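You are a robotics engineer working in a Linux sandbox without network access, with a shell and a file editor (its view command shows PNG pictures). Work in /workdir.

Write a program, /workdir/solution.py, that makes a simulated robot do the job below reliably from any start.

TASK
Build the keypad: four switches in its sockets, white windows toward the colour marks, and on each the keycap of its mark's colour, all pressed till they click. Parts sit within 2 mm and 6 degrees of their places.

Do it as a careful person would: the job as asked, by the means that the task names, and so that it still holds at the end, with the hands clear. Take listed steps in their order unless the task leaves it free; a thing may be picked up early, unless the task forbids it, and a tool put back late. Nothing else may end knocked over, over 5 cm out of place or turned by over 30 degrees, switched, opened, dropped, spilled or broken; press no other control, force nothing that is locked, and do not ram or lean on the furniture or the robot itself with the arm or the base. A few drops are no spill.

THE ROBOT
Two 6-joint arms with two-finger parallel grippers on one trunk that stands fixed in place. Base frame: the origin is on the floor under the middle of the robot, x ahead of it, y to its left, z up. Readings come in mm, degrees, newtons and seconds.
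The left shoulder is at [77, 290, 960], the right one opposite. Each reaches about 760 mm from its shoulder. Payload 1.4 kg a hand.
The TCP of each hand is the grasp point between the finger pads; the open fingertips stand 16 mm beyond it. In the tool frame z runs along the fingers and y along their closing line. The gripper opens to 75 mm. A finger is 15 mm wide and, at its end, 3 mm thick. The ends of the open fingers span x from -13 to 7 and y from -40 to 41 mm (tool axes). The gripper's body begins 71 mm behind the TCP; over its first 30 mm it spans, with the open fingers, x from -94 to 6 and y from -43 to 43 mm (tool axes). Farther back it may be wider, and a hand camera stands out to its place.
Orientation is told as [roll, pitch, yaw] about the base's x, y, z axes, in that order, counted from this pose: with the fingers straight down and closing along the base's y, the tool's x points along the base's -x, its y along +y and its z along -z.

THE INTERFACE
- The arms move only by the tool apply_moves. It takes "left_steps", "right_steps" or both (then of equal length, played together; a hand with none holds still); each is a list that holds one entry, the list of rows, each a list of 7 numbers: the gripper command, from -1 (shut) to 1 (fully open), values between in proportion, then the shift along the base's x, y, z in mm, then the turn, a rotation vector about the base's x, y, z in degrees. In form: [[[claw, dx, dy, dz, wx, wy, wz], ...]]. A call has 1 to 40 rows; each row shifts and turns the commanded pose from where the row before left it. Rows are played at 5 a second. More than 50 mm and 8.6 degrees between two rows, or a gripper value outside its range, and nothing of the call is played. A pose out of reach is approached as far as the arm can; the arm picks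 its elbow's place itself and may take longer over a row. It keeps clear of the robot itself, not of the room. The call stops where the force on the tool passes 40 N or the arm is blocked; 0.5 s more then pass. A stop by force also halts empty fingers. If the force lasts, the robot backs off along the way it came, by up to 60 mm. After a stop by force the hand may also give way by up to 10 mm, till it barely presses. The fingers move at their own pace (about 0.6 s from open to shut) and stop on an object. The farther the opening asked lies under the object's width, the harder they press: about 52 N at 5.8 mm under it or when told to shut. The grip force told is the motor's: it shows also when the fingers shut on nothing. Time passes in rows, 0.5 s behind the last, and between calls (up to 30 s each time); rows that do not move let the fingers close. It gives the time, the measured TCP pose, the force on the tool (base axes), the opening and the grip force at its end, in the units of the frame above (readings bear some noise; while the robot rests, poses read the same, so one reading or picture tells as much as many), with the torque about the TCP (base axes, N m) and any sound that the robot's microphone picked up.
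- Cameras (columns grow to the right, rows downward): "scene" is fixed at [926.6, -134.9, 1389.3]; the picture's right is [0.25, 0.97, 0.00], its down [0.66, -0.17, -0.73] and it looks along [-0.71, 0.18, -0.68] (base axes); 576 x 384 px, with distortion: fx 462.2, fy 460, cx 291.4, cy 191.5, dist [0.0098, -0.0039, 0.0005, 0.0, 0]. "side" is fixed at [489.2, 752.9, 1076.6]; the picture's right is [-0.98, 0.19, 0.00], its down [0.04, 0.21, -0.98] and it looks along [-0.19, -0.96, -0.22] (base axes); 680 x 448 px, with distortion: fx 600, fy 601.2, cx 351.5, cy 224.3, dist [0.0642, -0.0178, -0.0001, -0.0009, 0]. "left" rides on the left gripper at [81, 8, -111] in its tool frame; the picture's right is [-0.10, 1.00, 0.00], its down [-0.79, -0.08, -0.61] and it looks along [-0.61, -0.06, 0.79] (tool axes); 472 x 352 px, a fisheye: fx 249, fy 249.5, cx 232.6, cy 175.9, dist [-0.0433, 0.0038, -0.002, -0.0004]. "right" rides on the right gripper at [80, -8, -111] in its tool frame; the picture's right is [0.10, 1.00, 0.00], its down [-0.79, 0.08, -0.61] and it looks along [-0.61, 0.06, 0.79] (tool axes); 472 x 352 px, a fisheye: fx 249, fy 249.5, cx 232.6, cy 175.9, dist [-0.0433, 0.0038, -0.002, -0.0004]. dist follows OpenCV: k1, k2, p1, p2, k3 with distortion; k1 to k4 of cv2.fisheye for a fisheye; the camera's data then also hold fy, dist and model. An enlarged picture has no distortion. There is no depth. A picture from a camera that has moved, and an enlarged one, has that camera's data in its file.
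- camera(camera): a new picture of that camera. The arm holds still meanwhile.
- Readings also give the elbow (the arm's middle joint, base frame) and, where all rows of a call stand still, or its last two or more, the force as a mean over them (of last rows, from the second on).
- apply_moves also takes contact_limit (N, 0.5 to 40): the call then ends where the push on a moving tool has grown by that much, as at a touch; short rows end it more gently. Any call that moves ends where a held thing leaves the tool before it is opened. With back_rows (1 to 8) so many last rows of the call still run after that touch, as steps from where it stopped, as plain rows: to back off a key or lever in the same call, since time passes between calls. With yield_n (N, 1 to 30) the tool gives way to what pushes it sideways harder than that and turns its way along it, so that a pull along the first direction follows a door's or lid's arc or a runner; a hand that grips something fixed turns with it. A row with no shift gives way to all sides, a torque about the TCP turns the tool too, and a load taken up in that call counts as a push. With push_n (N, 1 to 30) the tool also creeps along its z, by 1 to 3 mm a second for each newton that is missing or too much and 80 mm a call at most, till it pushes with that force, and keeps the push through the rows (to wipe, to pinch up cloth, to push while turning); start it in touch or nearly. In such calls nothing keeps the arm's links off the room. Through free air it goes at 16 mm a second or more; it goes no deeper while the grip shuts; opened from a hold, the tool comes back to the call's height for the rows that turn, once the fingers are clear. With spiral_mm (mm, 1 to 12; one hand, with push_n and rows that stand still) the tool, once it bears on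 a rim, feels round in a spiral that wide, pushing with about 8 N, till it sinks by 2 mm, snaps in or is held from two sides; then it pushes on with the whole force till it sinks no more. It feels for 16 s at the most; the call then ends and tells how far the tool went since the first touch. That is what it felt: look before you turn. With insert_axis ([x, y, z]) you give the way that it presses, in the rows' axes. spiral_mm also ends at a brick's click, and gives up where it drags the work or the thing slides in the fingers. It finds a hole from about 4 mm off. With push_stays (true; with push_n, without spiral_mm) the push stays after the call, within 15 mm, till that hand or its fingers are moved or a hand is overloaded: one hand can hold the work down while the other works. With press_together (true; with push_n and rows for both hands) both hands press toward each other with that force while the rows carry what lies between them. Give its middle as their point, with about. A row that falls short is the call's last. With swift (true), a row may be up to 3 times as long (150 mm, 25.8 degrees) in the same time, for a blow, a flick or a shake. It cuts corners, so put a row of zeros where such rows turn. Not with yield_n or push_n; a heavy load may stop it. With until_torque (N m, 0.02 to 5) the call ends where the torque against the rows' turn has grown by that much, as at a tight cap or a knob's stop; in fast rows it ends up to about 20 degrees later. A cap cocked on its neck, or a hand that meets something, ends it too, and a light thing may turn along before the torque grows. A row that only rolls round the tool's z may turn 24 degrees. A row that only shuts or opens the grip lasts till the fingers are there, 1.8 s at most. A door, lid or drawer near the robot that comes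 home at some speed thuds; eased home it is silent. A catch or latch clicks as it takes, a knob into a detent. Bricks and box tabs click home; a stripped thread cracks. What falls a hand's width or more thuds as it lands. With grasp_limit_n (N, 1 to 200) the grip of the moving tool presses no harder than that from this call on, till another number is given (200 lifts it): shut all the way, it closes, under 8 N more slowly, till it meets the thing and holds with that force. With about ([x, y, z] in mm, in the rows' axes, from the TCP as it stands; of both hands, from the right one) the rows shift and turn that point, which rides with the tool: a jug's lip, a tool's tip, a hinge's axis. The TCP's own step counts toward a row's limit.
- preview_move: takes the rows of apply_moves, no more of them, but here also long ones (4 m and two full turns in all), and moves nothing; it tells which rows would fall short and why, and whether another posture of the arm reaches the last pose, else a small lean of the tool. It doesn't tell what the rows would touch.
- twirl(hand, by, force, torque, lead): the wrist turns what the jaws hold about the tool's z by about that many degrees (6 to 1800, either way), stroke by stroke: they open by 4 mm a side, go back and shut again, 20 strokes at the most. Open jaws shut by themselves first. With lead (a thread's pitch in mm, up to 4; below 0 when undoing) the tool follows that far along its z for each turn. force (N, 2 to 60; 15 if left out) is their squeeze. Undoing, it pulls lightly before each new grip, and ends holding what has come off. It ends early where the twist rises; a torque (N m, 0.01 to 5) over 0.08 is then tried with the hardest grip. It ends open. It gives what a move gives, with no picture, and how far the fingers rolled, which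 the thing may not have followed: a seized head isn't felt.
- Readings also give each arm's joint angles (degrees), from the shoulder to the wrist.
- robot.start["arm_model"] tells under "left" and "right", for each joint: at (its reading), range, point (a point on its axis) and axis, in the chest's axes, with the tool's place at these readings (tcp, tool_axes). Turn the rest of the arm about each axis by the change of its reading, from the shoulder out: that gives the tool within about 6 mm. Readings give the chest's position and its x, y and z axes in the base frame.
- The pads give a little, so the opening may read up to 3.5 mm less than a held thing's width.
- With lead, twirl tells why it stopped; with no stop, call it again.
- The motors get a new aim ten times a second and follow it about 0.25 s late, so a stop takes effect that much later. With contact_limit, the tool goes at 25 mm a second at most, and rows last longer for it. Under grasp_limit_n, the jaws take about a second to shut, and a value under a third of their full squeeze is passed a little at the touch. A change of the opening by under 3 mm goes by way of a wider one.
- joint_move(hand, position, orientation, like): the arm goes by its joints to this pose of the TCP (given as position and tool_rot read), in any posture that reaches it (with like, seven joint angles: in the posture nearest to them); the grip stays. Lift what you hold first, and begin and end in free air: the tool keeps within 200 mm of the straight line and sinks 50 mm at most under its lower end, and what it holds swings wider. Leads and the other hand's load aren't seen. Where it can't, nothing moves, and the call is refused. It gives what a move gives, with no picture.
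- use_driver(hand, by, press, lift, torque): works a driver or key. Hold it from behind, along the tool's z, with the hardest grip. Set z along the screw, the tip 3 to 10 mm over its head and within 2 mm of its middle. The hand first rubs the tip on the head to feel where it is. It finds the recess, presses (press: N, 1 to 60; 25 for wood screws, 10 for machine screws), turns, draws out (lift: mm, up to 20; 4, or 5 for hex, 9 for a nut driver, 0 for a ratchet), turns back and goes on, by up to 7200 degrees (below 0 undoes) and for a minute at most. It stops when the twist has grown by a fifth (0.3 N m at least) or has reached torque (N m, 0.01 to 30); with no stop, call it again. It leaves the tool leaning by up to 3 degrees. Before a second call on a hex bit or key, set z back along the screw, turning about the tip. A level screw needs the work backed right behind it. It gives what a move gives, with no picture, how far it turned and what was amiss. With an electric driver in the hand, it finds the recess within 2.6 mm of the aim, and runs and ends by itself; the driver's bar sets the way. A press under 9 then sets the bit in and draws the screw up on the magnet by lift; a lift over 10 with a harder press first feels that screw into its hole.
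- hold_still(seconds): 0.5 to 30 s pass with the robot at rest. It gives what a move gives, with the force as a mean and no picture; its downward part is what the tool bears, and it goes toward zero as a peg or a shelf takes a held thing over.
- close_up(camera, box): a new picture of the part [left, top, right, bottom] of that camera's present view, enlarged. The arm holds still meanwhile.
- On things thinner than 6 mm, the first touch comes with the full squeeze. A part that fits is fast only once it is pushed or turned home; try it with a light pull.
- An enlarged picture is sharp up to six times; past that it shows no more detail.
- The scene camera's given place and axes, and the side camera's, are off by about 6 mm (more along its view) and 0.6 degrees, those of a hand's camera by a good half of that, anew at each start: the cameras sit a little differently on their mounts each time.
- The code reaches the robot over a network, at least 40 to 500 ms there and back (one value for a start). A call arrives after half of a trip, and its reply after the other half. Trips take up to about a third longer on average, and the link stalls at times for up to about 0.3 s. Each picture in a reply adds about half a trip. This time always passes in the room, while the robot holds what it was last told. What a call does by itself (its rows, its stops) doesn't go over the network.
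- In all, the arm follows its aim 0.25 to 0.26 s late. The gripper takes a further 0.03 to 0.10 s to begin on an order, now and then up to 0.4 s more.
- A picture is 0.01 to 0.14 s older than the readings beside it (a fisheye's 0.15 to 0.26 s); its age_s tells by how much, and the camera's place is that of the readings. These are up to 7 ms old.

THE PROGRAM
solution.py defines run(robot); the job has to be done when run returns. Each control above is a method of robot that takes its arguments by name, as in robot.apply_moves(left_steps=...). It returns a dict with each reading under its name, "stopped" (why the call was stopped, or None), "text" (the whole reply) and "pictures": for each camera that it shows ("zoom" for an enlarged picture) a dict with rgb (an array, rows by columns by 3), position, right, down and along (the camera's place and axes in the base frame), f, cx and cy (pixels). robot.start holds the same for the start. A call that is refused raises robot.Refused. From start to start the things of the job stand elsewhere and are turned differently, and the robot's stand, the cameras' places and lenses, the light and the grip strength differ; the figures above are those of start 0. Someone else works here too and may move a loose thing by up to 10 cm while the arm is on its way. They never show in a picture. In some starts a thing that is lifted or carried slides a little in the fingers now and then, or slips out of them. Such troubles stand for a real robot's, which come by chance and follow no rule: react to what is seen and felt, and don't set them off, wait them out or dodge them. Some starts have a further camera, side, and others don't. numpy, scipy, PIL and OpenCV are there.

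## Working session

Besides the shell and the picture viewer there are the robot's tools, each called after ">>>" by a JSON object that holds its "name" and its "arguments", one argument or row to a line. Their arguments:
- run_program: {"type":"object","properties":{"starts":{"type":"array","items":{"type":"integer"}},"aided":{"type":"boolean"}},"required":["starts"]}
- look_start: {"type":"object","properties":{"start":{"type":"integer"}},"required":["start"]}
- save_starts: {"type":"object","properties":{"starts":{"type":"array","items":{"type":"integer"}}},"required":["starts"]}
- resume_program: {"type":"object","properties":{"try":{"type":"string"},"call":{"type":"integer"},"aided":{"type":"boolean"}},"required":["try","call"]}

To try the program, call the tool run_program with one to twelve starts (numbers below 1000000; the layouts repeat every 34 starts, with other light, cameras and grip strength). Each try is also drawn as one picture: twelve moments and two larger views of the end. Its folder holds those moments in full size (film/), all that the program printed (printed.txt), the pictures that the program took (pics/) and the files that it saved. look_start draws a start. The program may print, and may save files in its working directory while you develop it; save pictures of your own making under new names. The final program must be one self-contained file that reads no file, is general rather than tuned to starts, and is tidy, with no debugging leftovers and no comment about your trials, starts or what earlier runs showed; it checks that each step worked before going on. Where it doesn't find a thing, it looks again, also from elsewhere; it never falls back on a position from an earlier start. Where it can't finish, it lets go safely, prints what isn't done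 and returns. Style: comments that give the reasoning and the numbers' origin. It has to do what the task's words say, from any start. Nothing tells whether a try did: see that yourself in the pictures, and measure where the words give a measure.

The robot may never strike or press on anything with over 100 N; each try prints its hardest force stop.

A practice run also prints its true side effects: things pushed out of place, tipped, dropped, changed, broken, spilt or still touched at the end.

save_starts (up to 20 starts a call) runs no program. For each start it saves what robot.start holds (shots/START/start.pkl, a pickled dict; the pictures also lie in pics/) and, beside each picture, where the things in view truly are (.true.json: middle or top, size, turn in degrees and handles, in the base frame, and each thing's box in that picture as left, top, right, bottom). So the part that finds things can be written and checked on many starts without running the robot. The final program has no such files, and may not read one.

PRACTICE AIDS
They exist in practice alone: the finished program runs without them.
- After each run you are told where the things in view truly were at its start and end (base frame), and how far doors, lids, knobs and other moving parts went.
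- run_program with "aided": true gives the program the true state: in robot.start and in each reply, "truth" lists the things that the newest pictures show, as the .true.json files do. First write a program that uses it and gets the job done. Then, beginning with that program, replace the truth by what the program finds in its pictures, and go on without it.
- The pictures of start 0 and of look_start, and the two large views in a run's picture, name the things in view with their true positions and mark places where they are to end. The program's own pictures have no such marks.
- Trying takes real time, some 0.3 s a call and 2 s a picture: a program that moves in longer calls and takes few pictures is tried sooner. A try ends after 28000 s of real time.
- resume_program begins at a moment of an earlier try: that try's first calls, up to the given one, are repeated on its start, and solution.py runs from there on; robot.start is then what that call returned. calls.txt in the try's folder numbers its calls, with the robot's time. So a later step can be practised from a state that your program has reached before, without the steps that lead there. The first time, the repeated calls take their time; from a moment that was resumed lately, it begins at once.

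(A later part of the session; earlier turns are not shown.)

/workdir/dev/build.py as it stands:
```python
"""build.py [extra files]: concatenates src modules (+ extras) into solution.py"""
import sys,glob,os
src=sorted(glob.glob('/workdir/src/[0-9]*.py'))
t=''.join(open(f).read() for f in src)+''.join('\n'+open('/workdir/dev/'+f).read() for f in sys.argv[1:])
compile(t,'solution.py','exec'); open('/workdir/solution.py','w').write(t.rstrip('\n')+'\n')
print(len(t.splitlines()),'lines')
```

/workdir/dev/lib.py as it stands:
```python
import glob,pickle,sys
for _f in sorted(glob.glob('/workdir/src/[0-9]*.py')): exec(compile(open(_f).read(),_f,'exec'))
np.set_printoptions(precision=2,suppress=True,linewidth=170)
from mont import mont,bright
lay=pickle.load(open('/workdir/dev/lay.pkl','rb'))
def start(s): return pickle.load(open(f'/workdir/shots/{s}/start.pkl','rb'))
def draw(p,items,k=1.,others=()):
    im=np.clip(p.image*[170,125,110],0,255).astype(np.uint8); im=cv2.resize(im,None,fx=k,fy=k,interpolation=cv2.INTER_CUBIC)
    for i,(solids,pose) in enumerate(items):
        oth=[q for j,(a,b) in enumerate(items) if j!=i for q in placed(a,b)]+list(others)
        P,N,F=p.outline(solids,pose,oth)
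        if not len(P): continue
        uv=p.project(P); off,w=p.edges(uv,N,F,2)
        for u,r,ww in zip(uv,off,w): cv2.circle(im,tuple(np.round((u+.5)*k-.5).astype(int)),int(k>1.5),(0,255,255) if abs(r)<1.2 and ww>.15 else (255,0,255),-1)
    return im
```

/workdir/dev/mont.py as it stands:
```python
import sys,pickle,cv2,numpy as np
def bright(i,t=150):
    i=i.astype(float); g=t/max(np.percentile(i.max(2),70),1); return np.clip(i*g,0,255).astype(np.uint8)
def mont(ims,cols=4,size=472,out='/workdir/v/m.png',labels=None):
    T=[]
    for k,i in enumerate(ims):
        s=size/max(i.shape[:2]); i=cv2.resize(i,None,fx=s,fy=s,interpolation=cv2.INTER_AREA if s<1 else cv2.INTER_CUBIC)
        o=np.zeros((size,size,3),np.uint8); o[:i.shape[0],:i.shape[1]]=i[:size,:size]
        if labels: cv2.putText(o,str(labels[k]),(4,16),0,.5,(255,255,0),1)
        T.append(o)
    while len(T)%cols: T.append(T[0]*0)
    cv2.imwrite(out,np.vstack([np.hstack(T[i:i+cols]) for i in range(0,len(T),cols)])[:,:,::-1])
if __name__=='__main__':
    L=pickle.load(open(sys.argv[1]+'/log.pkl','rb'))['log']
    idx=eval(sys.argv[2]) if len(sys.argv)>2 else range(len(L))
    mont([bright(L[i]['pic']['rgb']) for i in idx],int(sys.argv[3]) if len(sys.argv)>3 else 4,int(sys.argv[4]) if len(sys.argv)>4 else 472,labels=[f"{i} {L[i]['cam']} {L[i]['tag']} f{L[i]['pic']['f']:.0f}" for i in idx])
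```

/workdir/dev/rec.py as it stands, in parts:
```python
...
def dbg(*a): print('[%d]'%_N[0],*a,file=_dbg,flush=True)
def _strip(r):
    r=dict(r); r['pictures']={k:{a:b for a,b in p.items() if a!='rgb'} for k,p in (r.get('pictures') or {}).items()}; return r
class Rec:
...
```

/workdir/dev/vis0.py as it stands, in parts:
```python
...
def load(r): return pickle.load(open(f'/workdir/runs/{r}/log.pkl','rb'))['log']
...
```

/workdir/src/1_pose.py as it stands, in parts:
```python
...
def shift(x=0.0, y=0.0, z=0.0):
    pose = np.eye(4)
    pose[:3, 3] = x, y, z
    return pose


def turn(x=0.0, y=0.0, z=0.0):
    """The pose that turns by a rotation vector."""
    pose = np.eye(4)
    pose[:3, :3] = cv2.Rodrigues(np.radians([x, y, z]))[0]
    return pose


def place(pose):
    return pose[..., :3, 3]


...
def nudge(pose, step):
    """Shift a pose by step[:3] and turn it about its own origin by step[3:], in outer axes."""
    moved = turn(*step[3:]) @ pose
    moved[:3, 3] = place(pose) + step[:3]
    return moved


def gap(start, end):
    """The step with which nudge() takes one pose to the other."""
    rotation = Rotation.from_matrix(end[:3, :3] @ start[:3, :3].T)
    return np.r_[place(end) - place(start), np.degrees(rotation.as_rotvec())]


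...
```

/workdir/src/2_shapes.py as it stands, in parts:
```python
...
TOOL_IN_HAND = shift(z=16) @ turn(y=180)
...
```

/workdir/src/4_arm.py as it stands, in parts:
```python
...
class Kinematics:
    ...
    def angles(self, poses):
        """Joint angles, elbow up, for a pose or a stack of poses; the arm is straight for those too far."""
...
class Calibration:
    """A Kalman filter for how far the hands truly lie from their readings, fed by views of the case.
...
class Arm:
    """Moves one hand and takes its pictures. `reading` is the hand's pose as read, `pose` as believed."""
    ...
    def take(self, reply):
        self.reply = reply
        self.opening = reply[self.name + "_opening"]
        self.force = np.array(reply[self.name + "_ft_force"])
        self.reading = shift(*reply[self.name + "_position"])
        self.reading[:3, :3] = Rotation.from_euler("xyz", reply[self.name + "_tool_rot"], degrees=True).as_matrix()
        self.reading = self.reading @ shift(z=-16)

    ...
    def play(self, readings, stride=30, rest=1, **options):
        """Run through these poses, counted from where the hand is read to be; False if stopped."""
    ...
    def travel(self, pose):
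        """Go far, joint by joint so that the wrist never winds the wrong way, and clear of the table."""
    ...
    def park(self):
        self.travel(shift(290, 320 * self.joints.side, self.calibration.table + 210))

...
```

```bash
cd /workdir/runs/009_start9; cut -c1-210 dbg.txt; ls | head -40 | tr '\n' ' '
```

```text
[1] EXTRA {"right joints allow a turn about the tool's z of": [130.0, -120.0]}
[2] EXTRA {"right joints allow a turn about the tool's z of": [130.0, -120.0]}
[3] EXTRA {"left joints allow a turn about the tool's z of": [120.0, -120.0]}
[4] EXTRA {"left joints allow a turn about the tool's z of": [120.0, -120.0]}
[5] EXTRA {"left joints allow a turn about the tool's z of": [120.0, -120.0]}
[6] EXTRA {'3.89 times; it has an f, cx and cy of its own': ''}
[6] fingers True [-0.12 -1.44  2.13 -0.04 -0.19  0.45]
[7] EXTRA {"left joints allow a turn about the tool's z of": [120.0, -120.0]}
[8] EXTRA {"left joints allow a turn about the tool's z of": [120.0, -120.0]}
[9] EXTRA {'2.59 times; it has an f, cx and cy of its own': ''}
[9] case share 0.96 [-4.86  1.08 -1.3  -0.51  2.09  0.11] sd [0.04 0.03 0.1  0.1  0.14 0.05]
[10] EXTRA {"left joints allow a turn about the tool's z of": [30.0, -70.0]}
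[11] EXTRA {"left joints allow a turn about the tool's z of": [30.0, -70.0]}
[12] EXTRA {'2.50 times; it has an f, cx and cy of its own': ''}
[12] case share 0.98 [ 1.11  0.98  0.63  0.34 -0.22  0.35] sd [0.06 0.03 0.09 0.13 0.12 0.08]
[13] EXTRA {"left joints allow a turn about the tool's z of": [70.0, -80.0]}
[14] EXTRA {"left joints allow a turn about the tool's z of": [70.0, -30.0]}
[15] EXTRA {'3.19 times; it has an f, cx and cy of its own': ''}
[15] case share 0.95 [ 0.5  -2.73 -0.91 -0.66  0.18 -0.4 ] sd [0.01 0.07 0.1  0.08 0.14 0.04]
[15] {'name': 'key switch', 'centre': [342.0, -21.0, 759.0], 'size': [16.0, 16.0, 18.0], 'yaw': -36.0, 'tilt': 0, 'foot_top_z': [750.0, 768.0]} (20, 20, 180, 0)
[16] EXTRA {"left joints allow a turn about the tool's z of": [70.0, -30.0]}
[17] EXTRA {"left joints allow a turn about the tool's z of": [130.0, -100.0]}
[18] EXTRA {"left joints allow a turn about the tool's z of": [130.0, -100.0]}
[19] EXTRA {'5.44 times; it has an f, cx and cy of its own': ''}
[19] part 0.77 0.91 [ 5.41  2.52 -2.45  0.22 -0.28  0.09] sd [0.17 0.12 0.21 0.24 0.26 0.22]
[20] EXTRA {"left joints allow a turn about the tool's z of": [130.0, -100.0]}
[21] EXTRA {"left joints allow a turn about the tool's z of": [130.0, -100.0]}
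[22] EXTRA {'5.67 times; it has an f, cx and cy of its own': ''}
[22] part 0.84 0.93 [-0.67 -1.01  0.32 -0.12 -0.1  -0.17] sd [0.14 0.11 0.15 0.19 0.2  0.19]
[23] EXTRA {"left joints allow a turn about the tool's z of": [130.0, -100.0]}
[24] EXTRA {"left joints allow a turn about the tool's z of": [130.0, -100.0]}
[25] EXTRA {"left joints allow a turn about the tool's z of": [130.0, -100.0]}
[26] EXTRA {"left joints allow a turn about the tool's z of": [130.0, -100.0]}
[27] EXTRA {'5.77 times; it has an f, cx and cy of its own': ''}
[27] part 0.85 0.92 [-0.25 -0.66  0.46 -0.01  0.04 -0.06] sd [0.15 0.12 0.14 0.18 0.19 0.18]
[27]  grasp miss [-0.3  -0.59  0.84 -0.04 -0.01  0.01] F [ 2.1 -0.2 -0.4]
[28] EXTRA {"left joints allow a turn about the tool's z of": [130.0, -100.0]}
[29] EXTRA {"left joints allow a turn about the tool's z of": [130.0, -100.0]}
[30] EXTRA {"left joints allow a turn about the tool's z of": [130.0, -100.0]}
[31] EXTRA {'5.84 times; it has an f, cx and cy of its own': ''}
[31] part 0.86 0.91 [-0.01 -0.09  0.04  0.03 -0.03 -0.03] sd [0.15 0.12 0.14 0.17 0.19 0.17]
[31]  grasp miss [ 0.1  -0.28  0.1  -0.02 -0.04  0.08] F [-0.5  0.1 -1.7]
[32] EXTRA {"left joints allow a turn about the tool's z of": [130.0, -100.0]}
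[32] opening 14.4 25.1 F [ 0.2 -0.6 -0.5]
[33] EXTRA {'5.84 times; it has an f, cx and cy of its own': ''}
[33] held 0.81 0.81 [-0.13  0.41 -0.34 -0.79  0.43  0.02] sd [0.15 0.12 0.14 0.23 0.23 0.23]
[33]  in hand [-0.44  0.25 -0.2  -0.83 -0.12  0.33] vs plan [-0.18  0.08 -0.19 -0.8  -0.16  0.4 ] 14.4
[34] EXTRA {"left joints allow a turn about the tool's z of": [130.0, -100.0]}
[35] EXTRA {'5.84 times; it has an f, cx and cy of its own': ''}
[35] held 0.78 0.80 [-0.74  0.9   0.18 -0.64  0.88 -0.02] sd [0.12 0.1  0.12 0.24 0.23 0.29]
[35]  in hand [-1.    0.29  0.56 -0.98  0.33  0.34] vs plan [-0.74  0.12  0.57 -0.95  0.3   0.41] 14.4
[36] EXTRA {"left joints allow a turn about the tool's z of": [60.0, -40.0]}
[37] EXTRA {"left joints allow a turn about the tool's z of": [60.0, -170.0]}
[38] EXTRA {'5.41 times; it has an f, cx and cy of its own': ''}
[38] case share 0.93 [ 0.11  0.61  1.21  0.4  -0.31  0.03] sd [0.01 0.06 0.06 0.05 0.06 0.02]
[38]    held share 0.80 [ 0.11  0.   -0.31  0.2   0.12  0.2 ] sd [0.06 0.28 0.26 0.53 0.38 0.62]
[39] EXTRA {"left joints allow a turn about the tool's z of": [60.0, -170.0]}
[40] EXTRA {"left joints allow a turn about the tool's z of": [60.0, -170.0]}
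[41] EXTRA {"left joints allow a turn about the tool's z of": [60.0, -170.0]}
[42] EXTRA {"left joints allow a turn about the tool's z of": [60.0, -170.0]}
[43] EXTRA {"left joints allow a turn about the tool's z of": [60.0, -170.0]}
[44] EXTRA {"left joints allow a turn about the tool's z of": [60.0, -170.0]}
[45] EXTRA {'5.60 times; it has an f, cx and cy of its own': ''}
[45] servo share 0.91 [ 0.29  0.22 -0.28 -0.04 -0.06  0.09] sd [0.01 0.06 0.06 0.04 0.07 0.03]
[45]    held share 0.82 [ 0.06 -0.03 -0.04 -0.05 -0.47 -0.11] sd [0.03 0.19 0.14 0.24 0.22 0.28]
[45]   at 14 miss [-0.99  1.21 -1.29  0.2   0.4  -0.28] F [-3.   3.  -0.2]
[46] EXTRA {"left joints allow a turn about the tool's z of": [60.0, -170.0]}
[47] EXTRA {"left joints allow a turn about the tool's z of": [60.0, -170.0]}
[48] EXTRA {"left joints allow a turn about the tool's z of": [60.0, -170.0]}
[49] EXTRA {"left joints allow a turn about the tool's z of": [60.0, -170.0]}
[50] EXTRA {"left joints allow a turn about the tool's z of": [60.0, -170.0]}
[51] EXTRA {"left joints allow a turn about the tool's z of": [60.0, -170.0]}
[52] EXTRA {'5.57 times; it has an f, cx and cy of its own': ''}
[52] servo share 0.92 [ 0.39  1.18  0.1  -0.09  0.09  0.02] sd [0.01 0.06 0.06 0.04 0.07 0.03]
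[52]    held share 0.82 [-0.19  0.03  0.33 -0.29  0.02 -0.05] sd [0.03 0.16 0.13 0.27 0.25 0.3 ]
[52]   at 14 miss [-1.54 -1.07  1.94 -0.21  0.3  -0.14] F [-3.8  1.4  0.6]
[53] EXTRA {"left joints allow a turn about the tool's z of": [60.0, -170.0]}
[53] fr [0.7 0.  0. ] [ 0.4 -0.1  0.6  0.   0.   0. ] [-4.2  1.5 -0.7]
[54] EXTRA {"left joints allow a turn about the tool's z of": [60.0, -170.0]}
[54] fr [1.4 0.  0. ] [ 1.14  0.21  0.8   0.02 -0.09  0.14] [-5.6  1.7 -0.1]
[55] EXTRA {"left joints allow a turn about the tool's z of": [60.0, -170.0]}
[55] fr [2.1 0.  0. ] [ 1.48  0.82 -0.41  0.08  0.11  0.06] [ 9.6 -4.7 -1.3]
[56] EXTRA {"left joints allow a turn about the tool's z of": [60.0, -170.0]}
[56] fr [1.4 0.  0. ] [ 1.15  1.04 -0.92  0.16  0.22  0.03] [ 3.1 -1.2  0.6]
[57] EXTRA {"left joints allow a turn about the tool's z of": [60.0, -170.0]}
[57] fr [0.7 0.  0. ] [-0.79  1.36 -1.63  0.24  0.33 -0.01] [ 5.6 -3.3 -1.2]
[58] EXTRA {"left joints allow a turn about the tool's z of": [60.0, -170.0]}
[58] fr [-0.  0.  0.] [-1.59  1.06 -0.13  0.24  0.33 -0.01] [ 4.5 -1.8  0. ]
[59] EXTRA {"left joints allow a turn about the tool's z of": [60.0, -170.0]}
[59] fr [-0.7  0.   0. ] [-2.59  2.06 -0.53  0.24  0.33 -0.01] [ 5.1 -3.6  0.5]
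[60] EXTRA {"left joints allow a turn about the tool's z of": [60.0, -170.0]}
[60] fr [-1.4  0.   0. ] [-3.09  1.86 -0.93  0.24  0.33 -0.01] [ 5.5 -2.9 -0.3]
[61] EXTRA {"left joints allow a turn about the tool's z of": [60.0, -170.0]}
[61] fr [-0.7  0.   0. ] [-3.09  1.86 -0.93  0.24  0.33 -0.01] [ 4.4 -2.1 -1.5]
[62] EXTRA {"left joints allow a turn about the tool's z of": [60.0, -170.0]}
[62] fr [-0.  0.  0.] [-0.37  0.9   1.2   0.02 -0.09  0.04] [-5.3  1.9  0.7]
[63] EXTRA {"left joints allow a turn about the tool's z of": [60.0, -170.0]}
[63] fr [-0.   0.7  0. ] [-0.37  0.9   1.2   0.02 -0.09  0.04] [-5.4  1.9  0.2]
[64] EXTRA {"left joints allow a turn about the tool's z of": [60.0, -170.0]}
[64] fr [-0.   1.4  0. ] [-0.37  0.9   1.1   0.02 -0.09  0.04] [-3.7  1.7  0. ]
[65] EXTRA {"left joints allow a turn about the tool's z of": [60.0, -170.0]}
[65] fr [-0.   2.1  0. ] [-0.39  1.9   1.    0.    0.    0.1 ] [ 1.4 -1.   0.1]
[66] EXTRA {"left joints allow a turn about the tool's z of": [60.0, -170.0]}
[66] fr [-0.   1.4  0. ] [-0.39  1.93  0.89  0.1   0.02  0.1 ] [2.1 0.2 1.5]
[67] EXTRA {"left joints allow a turn about the tool's z of": [60.0, -170.0]}
[67] fr [-0.   0.7  0. ] [-1.43  1.65 -0.22  0.18  0.13  0.06] [ 2.9 -1.6 -0.1]
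[68] EXTRA {"left joints allow a turn about the tool's z of": [60.0, -170.0]}
[68] fr [-0. -0.  0.] [ 0.12  0.1   0.7   0.02 -0.09 -0.06] [-4.9  2.1 -0.2]
[69] EXTRA {"left joints allow a turn about the tool's z of": [60.0, -170.0]}
[69] fr [-0.  -0.7  0. ] [ 0.22  0.1   0.7   0.02 -0.09 -0.06] [-4.5  2.4 -0.2]
[70] EXTRA {"left joints allow a turn about the tool's z of": [60.0, -170.0]}
[70] fr [-0.  -1.4  0. ] [ 0.21 -0.9   0.4   0.02 -0.09 -0.16] [-3.7  1.5  0.5]
[71] EXTRA {"left joints allow a turn about the tool's z of": [60.0, -170.0]}
[71] fr [-0.  -0.7  0. ] [-0.94  0.65 -1.12  0.18  0.13 -0.04] [ 1.9 -0.6  1. ]
[72] EXTRA {"left joints allow a turn about the tool's z of": [60.0, -170.0]}
[72] fr [-0. -0.  0.] [-1.46  0.94 -1.02  0.16  0.22 -0.07] [ 4.4 -2.2 -0.5]
[73] EXTRA {"left joints allow a turn about the tool's z of": [60.0, -170.0]}
[73] fr [-0.  -0.   0.7] [-1.14  0.85  0.28  0.18  0.13 -0.04] [-3.5  1.4  0.2]
[74] EXTRA {"left joints allow a turn about the tool's z of": [60.0, -170.0]}
[74] fr [-0.  -0.   1.4] [ 0.19  0.2   1.9   0.    0.   -0.1 ] [-9.9  5.4  0. ]
[75] EXTRA {"left joints allow a turn about the tool's z of": [60.0, -170.0]}
[75] fr [-0.  -0.   2.1] [ 0.52 -0.3   3.1   0.02 -0.09 -0.06] [ 5.3 -2.1  0.5]
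[76] EXTRA {"left joints allow a turn about the tool's z of": [60.0, -170.0]}
[76] fr [-0.  -0.   1.4] [ 0.17  0.72  1.89  0.08  0.11 -0.04] [1.7 0.  1.3]
[77] EXTRA {"left joints allow a turn about the tool's z of": [60.0, -170.0]}
[77] fr [-0.  -0.   0.7] [0.08 1.12 1.19 0.08 0.11 0.06] [0.  0.5 0.7]
[78] EXTRA {"left joints allow a turn about the tool's z of": [60.0, -170.0]}
[78] fr [-0. -0. -0.] [-0.95  1.14 -0.92  0.16  0.22  0.03] [ 2.5 -1.6  0. ]
[79] EXTRA {"left joints allow a turn about the tool's z of": [60.0, -170.0]}
[79] fr [-0.  -0.  -0.7] [-0.95  1.14 -0.92  0.16  0.22  0.03] [ 3.4 -1.5 -0.7]
[80] EXTRA {"left joints allow a turn about the tool's z of": [60.0, -170.0]}
[80] fr [-0.  -0.  -1.4] [-1.16  0.74 -1.82  0.16  0.22 -0.07] [ 3.5 -2.   0.1]
[81] EXTRA {"left joints allow a turn about the tool's z of": [60.0, -170.0]}
[81] fr [-0.  -0.  -0.7] [-1.16  0.74 -1.82  0.16  0.22 -0.07] [ 2.7 -2.2 -1.3]
[82] EXTRA {"left joints allow a turn about the tool's z of": [60.0, -170.0]}
[82] fr [-0. -0. -0.] [-1.36  0.44 -1.72  0.16  0.22 -0.07] [ 4.7 -0.5 -0.6]
[83] EXTRA {"left joints allow a turn about the tool's z of": [60.0, -170.0]}
[84] EXTRA {"left joints allow a turn about the tool's z of": [60.0, -170.0]}
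[85] EXTRA {"left joints allow a turn about the tool's z of": [60.0, -170.0]}
[86] EXTRA {"left joints allow a turn about the tool's z of": [60.0, -170.0]}
[87] EXTRA {"left joints allow a turn about the tool's z of": [60.0, -170.0]}
[88] EXTRA {"left joints allow a turn about the tool's z of": [60.0, -170.0]}
[89] EXTRA {'5.64 times; it has an f, cx and cy of its own': ''}
[89] servo share 0.93 [-0.21 -0.67 -0.28  0.08 -0.07  0.01] sd [0.01 0.06 0.06 0.04 0.06 0.03]
[89]    held share 0.78 [ 0.24 -0.08 -0.5   0.3  -0.07  0.02] sd [0.03 0.21 0.15 0.25 0.2  0.23]
[89]   at 9 miss [ 0.3  -0.1  -0.89 -0.12  0.05 -0.02] F [ 2.9 -1.   0.3]
[90] EXTRA {"left joints allow a turn about the tool's z of": [60.0, -170.0]}
[91] EXTRA {"left joints allow a turn about the tool's z of": [60.0, -170.0]}
[92] EXTRA {"left joints allow a turn about the tool's z of": [60.0, -170.0]}
[93] EXTRA {"left joints allow a turn about the tool's z of": [60.0, -170.0]}
[94] EXTRA {"left joints allow a turn about the tool's z of": [60.0, -170.0]}
[95] EXTRA {"left joints allow a turn about the tool's z of": [60.0, -170.0]}
[96] EXTRA {'5.62 times; it has an f, cx and cy of its own': ''}
[96] servo share 0.93 [-0.29 -1.03  0.66  0.01 -0.01 -0.16] sd [0.01 0.06 0.06 0.04 0.07 0.03]
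[96]    held share 0.77 [ 0.13  0.01 -0.12  0.08 -0.21  0.1 ] sd [0.03 0.21 0.15 0.32 0.23 0.23]
[96]   at 9 miss [ 1.09  0.03 -1.93 -0.14 -0.02  0.35] F [ 3.9 -1.8 -1.4]
[97] EXTRA {"left joints allow a turn about the tool's z of": [60.0, -170.0]}
[98] EXTRA {"left joints allow a turn about the tool's z of": [60.0, -170.0]}
[99] EXTRA {"left joints allow a turn about the tool's z of": [60.0, -170.0]}
[100] EXTRA {"left joints allow a turn about the tool's z of": [60.0, -170.0]}
[101] EXTRA {"left joints allow a turn about the tool's z of": [60.0, -170.0]}
[102] EXTRA {"left joints allow a turn about the tool's z of": [60.0, -170.0]}
[103] EXTRA {'5.66 times; it has an f, cx and cy of its own': ''}
[103] servo share 0.89 [ 0.65  1.25 -0.17 -0.01 -0.01  0.16] sd [0.01 0.07 0.06 0.04 0.06 0.03]
[103]    held share 0.72 [-0.03  0.03  0.06  0.1  -0.03 -0.08] sd [0.04 0.26 0.19 0.3  0.26 0.33]
[103]   at 6.3 miss [-0.15  1.31 -1.32  0.03 -0.11 -0.26] F [ 6.5 -2.7 -0.3]
[104] EXTRA {"left joints allow a turn about the tool's z of": [60.0, -170.0]}
[105] EXTRA {"left joints allow a turn about the tool's z of": [60.0, -170.0]}
[106] EXTRA {"left joints allow a turn about the tool's z of": [60.0, -170.0]}
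[107] EXTRA {"left joints allow a turn about the tool's z of": [60.0, -170.0]}
[108] EXTRA {"left joints allow a turn about the tool's z of": [60.0, -170.0]}
[109] EXTRA {"left joints allow a turn about the tool's z of": [60.0, -170.0]}
[110] EXTRA {'5.71 times; it has an f, cx and cy of its own': ''}
[110] servo share 0.92 [-0.    0.22  0.19 -0.07  0.01  0.12] sd [0.01 0.06 0.06 0.04 0.06 0.03]
[110]    held share 0.74 [ 0.05 -0.02 -0.06 -0.04 -0.05  0.06] sd [0.04 0.24 0.18 0.3  0.23 0.27]
[110]   at 6.3 miss [-0.11  1.06  0.12  0.16 -0.02  0.13] F [ 4.4 -2.3 -0.3]
[111] EXTRA {"left joints allow a turn about the tool's z of": [60.0, -170.0]}
[112] EXTRA {"left joints allow a turn about the tool's z of": [60.0, -170.0]}
[113] EXTRA {"left joints allow a turn about the tool's z of": [60.0, -170.0]}
[114] EXTRA {"left joints allow a turn about the tool's z of": [60.0, -170.0]}
[115] EXTRA {"left joints allow a turn about the tool's z of": [60.0, -170.0]}
[116] EXTRA {"left joints allow a turn about the tool's z of": [60.0, -170.0]}
[117] EXTRA {'5.66 times; it has an f, cx and cy of its own': ''}
[117] servo share 0.89 [-0.45 -0.84 -0.4   0.08 -0.05 -0.18] sd [0.01 0.06 0.06 0.04 0.07 0.03]
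[117]    held share 0.79 [-0.01  0.02  0.02  0.12 -0.    0.01] sd [0.04 0.22 0.17 0.32 0.26 0.31]
[117]   at 6.3 miss [ 1.08  0.62 -1.15 -0.08 -0.14  0.22] F [-1.7  0.9 -0.2]
[118] EXTRA {"left joints allow a turn about the tool's z of": [60.0, -170.0]}
[119] EXTRA {"left joints allow a turn about the tool's z of": [60.0, -170.0]}
[120] EXTRA {"left joints allow a turn about the tool's z of": [60.0, -170.0]}
[121] EXTRA {"left joints allow a turn about the tool's z of": [60.0, -170.0]}
[122] EXTRA {"left joints allow a turn about the tool's z of": [60.0, -170.0]}
[123] EXTRA {"left joints allow a turn about the tool's z of": [60.0, -170.0]}
[124] EXTRA {'5.65 times; it has an f, cx and cy of its own': ''}
[124] servo share 0.92 [-0.03  0.01  0.01 -0.07  0.06 -0.01] sd [0.01 0.06 0.06 0.04 0.06 0.03]
[124]    held share 0.76 [ 0.01  0.    0.01 -0.1   0.07  0.07] sd [0.04 0.21 0.16 0.37 0.26 0.3 ]
[124]   at 6.3 miss [-0.35 -0.1   0.77 -0.13  0.01  0.  ] F [-2.9  1.8 -0.2]
[125] EXTRA {"left joints allow a turn about the tool's z of": [60.0, -170.0]}
[125] down 0 [0.1 0.  0.  0.  0.  0. ] F [-2.7  1.8  0.5] op 14.4
[126] EXTRA {"left joints allow a turn about the tool's z of": [60.0, -170.0]}
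[126] down 1 [-0.65  0.92 -1.11  0.06  0.2   0.03] F [ 0.2 -0.3  1.4] op 14.4
[127] EXTRA {"left joints allow a turn about the tool's z of": [60.0, -170.0]}
[127] down 2 [-0.33  0.62 -3.21  0.08  0.11 -0.03] F [-9.   5.5  0.3] op 14.4
[128] EXTRA {"left joints allow a turn about the tool's z of": [60.0, -170.0]}
[128] down 3 [-0.63 -0.18 -3.31  0.08  0.11 -0.03] F [0.9 0.3 0.8] op 14.4
[129] EXTRA {"left joints allow a turn about the tool's z of": [60.0, -170.0]}
[129] down 4 [-0.53 -0.38 -4.81  0.08  0.11 -0.03] F [-4.8  2.4  0. ] op 14.4
[130] EXTRA {"left joints allow a turn about the tool's z of": [60.0, -170.0]}
[130] down 5 [-0.53 -0.38 -4.81  0.08  0.11 -0.03] F [-3.3  2.7  0.6] op 14.4
[131] EXTRA {"left joints allow a turn about the tool's z of": [60.0, -170.0]}
[131] down 6 [-0.63  0.02 -5.41  0.08  0.11 -0.03] F [-5.2  2.5  0. ] op 14.4
[132] EXTRA {'5.68 times; it has an f, cx and cy of its own': ''}
[132] in share 0.92 [-0.33 -0.34 -0.44  0.01 -0.   -0.03] sd [0.01 0.07 0.06 0.04 0.07 0.03]
[132]    held share 0.80 [-0.05 -0.04 -0.02 -0.03  0.17  0.08] sd [0.04 0.24 0.17 0.36 0.26 0.24]
[133] EXTRA {"left joints allow a turn about the tool's z of": [60.0, -170.0]}
[133] more 0 [ 0.   0.2 -0.3  0.   0.   0. ] F [ 2.5 -1.7  4.7] op 14.4
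[134] EXTRA {"left joints allow a turn about the tool's z of": [60.0, -170.0]}
[134] more 1 [-0.02  0.3  -0.7  -0.02  0.09  0.07] F [ 7.5 -3.8  6.6] op 14.4
[135] EXTRA {"left joints allow a turn about the tool's z of": [60.0, -170.0]}
[135] more 2 [-0.3  0.  -1.1  0.   0.   0. ] F [-4.3  3.3  7.9] op 14.4
[136] EXTRA {"left joints allow a turn about the tool's z of": [60.0, -170.0]}
[136] more 3 [-0.2  0.2 -1.2  0.   0.   0. ] F [-1.5  1.9  8.3] op 14.4
[137] EXTRA {'5.69 times; it has an f, cx and cy of its own': ''}
[137] in2 share 0.91 [-0.18  0.34 -0.97  0.08  0.13 -0.  ] sd [0.01 0.07 0.06 0.04 0.07 0.03]
[137]    held share 0.77 [-0.05  0.01  0.09 -0.04 -0.05 -0.04] sd [0.04 0.23 0.17 0.37 0.3  0.31]
[138] EXTRA {"left joints allow a turn about the tool's z of": [60.0, -170.0]}
[139] EXTRA {"left joints allow a turn about the tool's z of": [60.0, -170.0]}
[140] EXTRA {"left joints allow a turn about the tool's z of": [60.0, -40.0]}
[141] EXTRA {'5.33 times; it has an f, cx and cy of its own': ''}
[141] after share 0.85 [ 0.62  0.61  1.53 -0.08  0.07  0.06] sd [0.01 0.06 0.07 0.05 0.08 0.03]
[142] EXTRA {'5.49 times; it has an f, cx and cy of its own': ''}
[142] seat 0.40 0.95 [-0.17 -0.16  0.37  0.43 -0.84  0.07] sd [0.04 0.24 0.22 0.4  0.24 0.2 ]
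[142] seat [-0.13  0.19  1.37 -0.9  -0.28  0.07]
[143] EXTRA {"left joints allow a turn about the tool's z of": [60.0, -40.0]}
[144] EXTRA {"left joints allow a turn about the tool's z of": [60.0, -170.0]}
[145] EXTRA {"left joints allow a turn about the tool's z of": [60.0, -170.0]}
[146] EXTRA {"left joints allow a turn about the tool's z of": [60.0, -170.0]}
[147] EXTRA {"left joints allow a turn about the tool's z of": [60.0, -170.0]}
[148] EXTRA {"left joints allow a turn about the tool's z of": [60.0, -170.0]}
[149] EXTRA {"left joints allow a turn about the tool's z of": [60.0, -170.0]}
[149] press 0 [ 0.13 -0.7  -0.5   0.02 -0.09  0.03] F [ 1.4 -0.6  0.7] op 0.0
[150] EXTRA {"left joints allow a turn about the tool's z of": [60.0, -170.0]}
[150] press 1 [ 0.42 -1.02 -1.59 -0.08 -0.11 -0.07] F [-0.2  0.2 -0.1] op 0.0
[151] EXTRA {"left joints allow a turn about the tool's z of": [60.0, -170.0]}
[151] press 2 [ 0.18 -1.01 -3.89 -0.05 -0.29  0.  ] F [-3.7  2.1  2.9] op 0.0
[152] EXTRA {"left joints allow a turn about the tool's z of": [60.0, -170.0]}
[152] press 3 [ 0.48 -1.21 -3.99 -0.05 -0.29  0.  ] F [-3.1  1.8  2.1] op 0.0
[153] EXTRA {"left joints allow a turn about the tool's z of": [60.0, -170.0], 'heard': 'snap'}
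[153] press 4 [ 0.25 -1.12 -4.99 -0.06 -0.2  -0.03] F [-2.3  0.9  1.5] op 0.0
[154] EXTRA {"left joints allow a turn about the tool's z of": [60.0, -170.0]}
[154] press 5 [ 0.38 -1.11 -5.69 -0.05 -0.29  0.  ] F [ 0.9 -0.6  7.1] op 0.0
[155] EXTRA {"left joints allow a turn about the tool's z of": [60.0, -170.0]}
[155] press 6 [ 0.28 -1.11 -6.09 -0.05 -0.29  0.  ] F [ 5.4 -1.9  8.9] op 0.0
[156] EXTRA {"left joints allow a turn about the tool's z of": [60.0, -170.0]}
[156] press 7 [-0.14 -1.52 -6.59 -0.06 -0.2   0.07] F [-3.9  3.2  9.7] op 0.0
[157] EXTRA {"left joints allow a turn about the tool's z of": [60.0, -170.0]}
[157] press 8 [-0.21 -1.44 -7.08 -0.15 -0.31  0.1 ] F [ 2.2 -0.3 13.3] op 0.0
[158] EXTRA {"left joints allow a turn about the tool's z of": [60.0, -170.0]}
[158] press 9 [-0.41 -1.34 -7.58 -0.15 -0.31  0.1 ] F [ 3.4 -1.2 16. ] op 0.0
[159] EXTRA {"left joints allow a turn about the tool's z of": [60.0, -170.0]}
[159] press 10 [-0.61 -1.34 -8.08 -0.15 -0.31  0.1 ] F [ 2.7 -1.5 17.1] op 0.0
[160] EXTRA {"left joints allow a turn about the tool's z of": [60.0, -170.0]}
[160] press 11 [-0.32 -1.57 -8.77 -0.26 -0.24  0.17] F [-5.4  2.4 18.1] op 0.0
[161] EXTRA {"left joints allow a turn about the tool's z of": [60.0, -170.0]}
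[161] press 12 [-0.54 -1.97 -8.87 -0.28 -0.15  0.23] F [ 0.7 -0.1 19.2] op 0.0
[162] EXTRA {"left joints allow a turn about the tool's z of": [60.0, -170.0]}
[162] press 13 [-0.88 -2.08 -9.17 -0.31  0.04  0.27] F [-5.7  3.4 22.5] op 0.0
[163] EXTRA {"left joints allow a turn about the tool's z of": [60.0, -170.0]}
[164] EXTRA {"left joints allow a turn about the tool's z of": [60.0, -170.0]}
[165] EXTRA {"left joints allow a turn about the tool's z of": [60.0, -50.0]}
[166] EXTRA {"left joints allow a turn about the tool's z of": [60.0, -30.0]}
[167] EXTRA {'5.44 times; it has an f, cx and cy of its own': ''}
[167] after share 0.92 [ 0.1  -0.18  0.22  0.03 -0.16  0.06] sd [0.01 0.07 0.08 0.05 0.1  0.03]
[168] EXTRA {'5.52 times; it has an f, cx and cy of its own': ''}
[168] seat 0.34 0.97 [-0.09  0.16 -0.68  0.33 -0.71 -0.14] sd [0.03 0.2  0.2  0.4  0.22 0.19]
[168] seat [ 0.17  0.06  0.32 -0.75 -0.21 -0.14]
calls.txt dbg.txt film film.png o009_case.jpg o012_case.jpg o015_case.jpg o019_part.jpg o022_part.jpg o027_part.jpg o031_part.jpg o033_held.jpg o035_held.jpg o038_case.jpg o045_servo.jpg o052_servo.jpg o089_servo.jpg o096_servo.jpg o103_servo.jpg o110_servo.jpg o117_servo.jpg o124_servo.jpg o132_in.jpg o137_in2.jpg o141_after.jpg o142_seat.jpg o167_after.jpg o168_seat.jpg pics printed.txt rec.pkl solution.py 
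```

```bash
cd /workdir/dev; python3 - <<'E'
t=open('rec.py').read()
a=t.index("            extra=");b=t.index("            return r")
t=t[:a]+"            if r.get('heard'): dbg('HEARD',r['heard'])\n"+t[b:]
open('rec.py','w').write(t)
E
cat > fr.py <<'E'
from lib import *
def track(run,h):
    R=pickle.load(open(f'/workdir/runs/{run}/rec.pkl','rb')); class_=type('F',(),{})(); class_.start=R['start']; a=Arm(class_,h,Calibration()); aim=a.reading@TOOL_IN_HAND; out=[]
    for i,(n,k,r) in enumerate(R['calls']):
        if n=='apply_moves' and h+'_steps' in k:
            for row in k[h+'_steps'][0]: aim=nudge(aim,np.array(row[1:]))
            a.take(r); A=aim@inv(TOOL_IN_HAND); out.append((i+1,A,a.reading,a.joints.angles(A),a.joints.angles(a.reading),np.array(r[h+'_joint angles'])[[0,1,3,4,5,6]],a.force,r))
    return out
if __name__=='__main__':
    o=track('009_start9','left'); q0=[x for x in o if x[0]==51][0]
    for i,A,Rd,qa,qr,qj,F,r in o:
        if 39<=i<=82: print(i,'aim',(qa-q0[4])[:5],'rd',(qr-q0[4])[:5],'e',place(A)-place(Rd))
    print(o[-1][7]['text'])
E
python3 fr.py
```

```text
39 aim [-0.    0.91 -1.28  0.92 -0.25] rd [-0.01  0.28 -0.57  0.63 -0.54] e [ 1.15  0.65 -2.46]
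40 aim [ 0.    0.57 -0.26  0.28 -0.03] rd [ 0.01  0.58 -0.4   0.56 -0.18] e [ 0.93  0.21 -0.4 ]
41 aim [-0.02 -0.07  0.55 -0.27 -0.18] rd [-0.01 -0.17  0.98 -0.38 -0.2 ] e [ 1.33 -0.49  1.04]
42 aim [-0.02  0.06 -0.01  0.12 -0.3 ] rd [-0.07 -0.23  0.57 -0.19 -0.24] e [ 0.26 -0.94  0.06]
43 aim [ 0.05  0.24 -0.16  0.32 -0.38] rd [-0.07  0.09 -0.05  0.35 -0.43] e [-0.32 -0.98 -0.83]
44 aim [ 0.12  0.1   0.31 -0.02 -0.28] rd [ 0.09  0.14  0.4  -0.05 -0.38] e [ 0.43 -0.14  0.7 ]
46 aim [ 0.11  0.26 -0.32  0.48  0.21] rd [ 0.21  0.18 -0.34  0.53  0.23] e [ 0.18  0.83 -0.74]
47 aim [-0.02  0.37 -0.22  0.41  0.09] rd [-0.06  0.21  0.03  0.44 -0.02] e [ 0.62 -0.39 -0.29]
48 aim [ 0.12  0.46 -0.48  0.44  0.22] rd [ 0.09  0.56 -0.78  0.81  0.05] e [ 0.43 -0.02 -0.43]
49 aim [0.12 0.19 0.07 0.09 0.28] rd [ 0.09  0.52 -0.71  0.77  0.05] e [ 0.35  0.36 -0.57]
50 aim [ 0.11 -0.03  0.54 -0.22  0.34] rd [ 0.22 -0.15  1.08 -0.35  0.32] e [2.13 0.08 1.4 ]
51 aim [-0.02  0.43 -0.79  0.59  0.13] rd [0. 0. 0. 0. 0.] e [ 0.31  0.53 -0.38]
53 aim [-0.06  0.69 -1.3   0.85  0.12] rd [-0.01  0.13 -0.39  0.26 -0.  ] e [ 0.61  0.63 -0.98]
54 aim [-0.09  0.95 -1.81  1.11  0.11] rd [-0.05  0.16 -0.49  0.24  0.07] e [ 0.58  0.33 -1.18]
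55 aim [-0.13  1.22 -2.33  1.37  0.11] rd [-0.14  0.64 -1.17  0.69  0.  ] e [ 0.94 -0.29  0.03]
56 aim [-0.09  0.95 -1.81  1.11  0.11] rd [-0.14  0.76 -1.3   0.85  0.02] e [ 0.57 -0.51  0.54]
57 aim [-0.06  0.69 -1.3   0.85  0.12] rd [-0.07  0.29 -0.23  0.38  0.05] e [ 1.8  -0.83  1.25]
58 aim [-0.02  0.43 -0.79  0.59  0.13] rd [-0.   -0.03  0.03  0.4   0.06] e [ 1.9  -0.53 -0.25]
59 aim [ 0.01  0.18 -0.3   0.34  0.13] rd [-0.05 -0.52  1.09 -0.14  0.05] e [ 2.2  -1.53  0.15]
60 aim [ 0.05 -0.07  0.19  0.09  0.14] rd [-0.   -0.64  1.41 -0.36  0.06] e [ 2.   -1.33  0.55]
61 aim [ 0.01  0.18 -0.3   0.34  0.13] rd [-0.   -0.64  1.41 -0.36  0.06] e [ 2.7  -1.33  0.55]
62 aim [-0.02  0.43 -0.79  0.59  0.13] rd [-0.05 -0.48  0.67 -0.25  0.05] e [ 0.69 -0.37 -1.58]
63 aim [-0.09  0.32 -0.56  0.5   0.11] rd [-0.05 -0.48  0.67 -0.25  0.05] e [ 0.69  0.33 -1.58]
64 aim [-0.16  0.2  -0.34  0.41  0.1 ] rd [-0.05 -0.48  0.68 -0.27  0.05] e [ 0.69  1.03 -1.48]
65 aim [-0.23  0.08 -0.11  0.32  0.09] rd [-0.16 -0.53  0.8  -0.25 -0.01] e [ 0.7   0.73 -1.38]
66 aim [-0.16  0.2  -0.34  0.41  0.1 ] rd [-0.14 -0.43  0.62 -0.11  0.07] e [ 0.71  0.01 -1.27]
67 aim [-0.09  0.32 -0.56  0.5   0.11] rd [-0.05 -0.45  0.89 -0.24  0.1 ] e [ 1.74 -0.42 -0.16]
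68 aim [-0.02  0.43 -0.79  0.59  0.13] rd [ 0.   -0.12  0.08 -0.01  0.04] e [ 0.2   0.43 -1.08]
69 aim [ 0.05  0.55 -1.03  0.68  0.14] rd [-0.   -0.09  0.01  0.02  0.04] e [ 0.1  -0.27 -1.08]
70 aim [ 0.11  0.67 -1.26  0.78  0.16] rd [ 0.09  0.12 -0.32  0.15  0.04] e [ 0.1   0.03 -0.78]
71 aim [ 0.05  0.55 -1.03  0.68  0.14] rd [ 0.02 -0.03  0.29 -0.05  0.1 ] e [ 1.25 -0.81  0.74]
72 aim [-0.02  0.43 -0.79  0.59  0.13] rd [-0.   -0.13  0.46 -0.03  0.03] e [ 1.78 -0.41  0.64]
73 aim [-0.02  0.4  -0.89  0.72  0.13] rd [ 0.01 -0.21  0.31  0.11  0.09] e [ 1.45 -0.31  0.04]
74 aim [-0.02  0.37 -0.98  0.85  0.13] rd [-0.03 -0.03 -0.38  0.45 -0.03] e [ 0.12  0.33 -0.88]
75 aim [-0.02  0.33 -1.08  0.98  0.13] rd [ 0.02 -0.03 -0.65  0.62  0.05] e [-0.2   0.83 -1.38]
76 aim [-0.02  0.37 -0.98  0.85  0.13] rd [-0.07  0.09 -0.63  0.71 -0.  ] e [ 0.14 -0.19 -0.87]
77 aim [-0.02  0.4  -0.89  0.72  0.13] rd [-0.1  -0.   -0.29  0.44  0.01] e [ 0.24 -0.59 -0.87]
78 aim [-0.02  0.43 -0.79  0.59  0.13] rd [-0.05 -0.02  0.22  0.08  0.04] e [ 1.27 -0.61  0.54]
79 aim [-0.02  0.47 -0.7   0.46  0.13] rd [-0.05 -0.02  0.22  0.08  0.04] e [ 1.27 -0.61 -0.16]
80 aim [-0.02  0.5  -0.61  0.34  0.13] rd [ 0.    0.05  0.29 -0.04  0.03] e [ 1.48 -0.21  0.04]
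81 aim [-0.02  0.47 -0.7   0.46  0.13] rd [ 0.    0.05  0.29 -0.04  0.03] e [ 1.48 -0.21  0.74]
82 aim [-0.02  0.43 -0.79  0.59  0.13] rd [ 0.04  0.02  0.32 -0.06  0.04] e [1.68 0.09 1.34]
clock: 195.7
left_position: [524.7, 43.7, 810.9]
left_tool_rot: [-1.7, -19.8, -79.5]
left_ft_force: [0.7, -0.2, -0.7]
left_mean force: [0.38, 0.04, -0.11]
left_ft_torque: [0.0, 0.0, 0.0]
left_opening: 40.0
left_gripper_force: 0.1
left_joint angles: [27.3, 65.1, 0.0, 42.3, 61.5, 73.4, -50.9]
left_elbow: [290.9, 181.0, 1071.0]
right_position: [293.0, -319.4, 977.6]
right_tool_rot: [0.0, 0.1, -0.1]
right_ft_force: [0.7, 0.2, 0.1]
right_mean force: [-0.09, 0.1, -0.05]
right_ft_torque: [0.0, -0.04, -0.01]
right_opening: 75.1
right_gripper_force: 0.0
right_joint angles: [-4.0, 1.3, 0.0, 103.8, 75.0, 90.0, -3.9]
right_elbow: [86.1, -302.0, 1223.8]
left joints allow a turn about the tool's z of: [60.0, -30.0]
chest position: [0.0, 0.1, 960.1]
chest axes: [[1.0, 0.0, 0.0], [0.0, 1.0, 0.0], [0.0, 0.0, 1.0]]
```

```bash
cd /workdir/dev; cat > t.py <<'E'
from lib import *
R=pickle.load(open(f'/workdir/runs/009_start9/rec.pkl','rb')); F=type('F',(),{})(); F.start=R['start']; a=Arm(F,'left',Calibration()); D=[]
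for i,(n,k,r) in enumerate(R['calls']):
    if n=='apply_moves': a.take(r)
    else:
        p=r['pictures']['zoom']; C=shift(*p['position']); C[:3,:3]=Rotation.from_matrix(np.transpose([p[k] for k in('right','down','along')])).as_matrix()
        D.append(np.r_[i+1,gap(a.reading,C@inv(a.given_mount))[:3]])
print(np.array(D).T.round(1)); print(p)
E
python3 t.py
cat > e6.py <<'E'
def main(robot):
    cal=Calibration(); a=Arm(robot,'left',cal); Arm(robot,'right',cal).park()
    for base in (shift(520,45,800)@turn(z=-80)@turn(y=-20),shift(420,50,800)@turn(z=-10)):
        a.travel(base); rng=np.random.default_rng(0)
        for k in range(4):
            a.play([shift(*rng.normal(0,3,3))@a.reading],rest=0)
            for i in range(6): a.take(robot.hold_still(seconds=.5))
        for k in range(3):
            a.play([shift(*rng.normal(0,3,3))@a.reading],rest=0)
            for i in range(6): a.play([],rest=1)
        for stride in (1,.4):
            for k in range(2):
                a.play([shift(z=12)@a.reading])
                for i in range(6): a.play([shift(z=-2)@a.reading],stride=stride,rest=0)
E
python3 build.py rec.py xp.py e6.py
```

```text
[[  6.    9.   12.   15.   19.   22.   27.   31.   33.   35.   38.   45.   52.   89.   96.  103.  110.  117.  124.  132.  137.  141.  142.  167.  168. ]
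 [ -0.2  -0.4   1.1  -2.2  -0.8  -0.8  -0.8  -0.9  -1.   -1.   -2.5  -2.5  -2.4  -2.5  -2.6  -2.6  -2.4  -2.5  -2.5  -2.3  -2.5  -2.4  -2.3  -2.5  -2.5]
 [ -0.7  -0.7   0.2  -0.8  -1.   -1.   -1.   -0.7  -0.7  -0.8  -0.7  -0.5  -0.6  -0.9  -0.7  -0.8  -0.7  -0.8  -0.9  -0.6  -0.6  -0.8  -0.9  -0.9  -0.9]
 [ -0.1   0.4   1.9   0.9   0.3   0.6   0.4   0.5   0.3   0.4   0.2   0.7   0.5   0.6   0.5   0.6   0.3   0.6   0.5   0.3   0.3   0.1   0.1   0.4   0.4]]
{'position': array([513.7, 157.9, 888.1]), 'right': array([1.  , 0.08, 0.  ]), 'down': array([ 0.04, -0.53,  0.84]), 'along': array([ 0.07, -0.84, -0.54]), 'f': 1374.8, 'cx': 260.4, 'cy': 553.7, 'age_s': 0.212}
703 lines
```

>>> {"name": "run_program", "arguments": {
  "starts": [9]
}}

```text
start 9: the program ran to its end; ended at 195 s after 160 calls; force stops 0; side effects: none; picture: runs/010_start9/film.png
truly, at the start (base frame, mm): keypad case middle [516.0, 49.0, 759.0], turned -80.0 degrees; key switch middle [342.0, -21.0, 759.0], turned -36.0 degrees; key switch middle [394.0, -129.0, 759.0], turned 85.0 degrees; key switch middle [392.0, -72.0, 759.0], turned -38.0 degrees; key switch middle [395.0, -21.0, 759.0], turned -58.0 degrees; green keycap middle [349.0, -63.0, 755.0], turned 3.0 degrees; red keycap middle [347.0, 104.0, 755.0], turned 94.0 degrees; blue keycap middle [538.0, -72.0, 755.0], turned -117.0 degrees; yellow keycap middle [359.0, 61.0, 755.0], turned 27.0 degrees; switch holder middle [453.0, -55.0, 754.0], turned -90.0 degrees; red circuit board middle [615.0, 130.0, 753.0], turned -90.0 degrees; parts tray middle [612.0, -105.0, 758.0], turned -90.0 degrees; antistatic brush middle [598.0, 26.0, 758.0], turned -82.0 degrees; heat key middle [687.0, -84.0,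 770.0], slid to -0.0 (shut 0.0, open 2.0)
truly, at the end (base frame, mm): keypad case middle [516.0, 49.0, 759.0], turned -80.0 degrees; key switch middle [342.0, -21.0, 759.0], turned -36.0 degrees; key switch middle [394.0, -129.0, 759.0], turned 85.0 degrees; key switch middle [392.0, -72.0, 759.0], turned -38.0 degrees; key switch middle [395.0, -21.0, 759.0], turned -58.0 degrees; green keycap middle [349.0, -63.0, 755.0], turned 3.0 degrees; red keycap middle [347.0, 104.0, 755.0], turned 94.0 degrees; blue keycap middle [538.0, -72.0, 755.0], turned -117.0 degrees; yellow keycap middle [359.0, 61.0, 755.0], turned 27.0 degrees; switch holder middle [453.0, -55.0, 754.0], turned -90.0 degrees; antistatic brush middle [598.0, 26.0, 758.0], turned -82.0 degrees; red circuit board middle [615.0, 130.0, 753.0], turned -90.0 degrees; parts tray middle [612.0, -105.0, 758.0], turned -90.0 degrees; heat key middle [687.0, -84.0, 770.0], slid to -0.0 (shut 0.0, open 2.0); top pedestal drawer middle [573.0, 90.0, 503.0], slid to 0.0 (shut 0.0, open 455.0); screen warmer middle [763.0, 0.0, 761.0], turned -90.0 degrees
truly, parts that move: heat key slides from 0 (shut) to 2 (open) mm: -0 at the start, -0 to -0 on the way, -0 at the end; top pedestal drawer slides from 0 (shut) to 455 (open) mm: 0 at the start, 0 to 0 on the way, 0 at the end
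```

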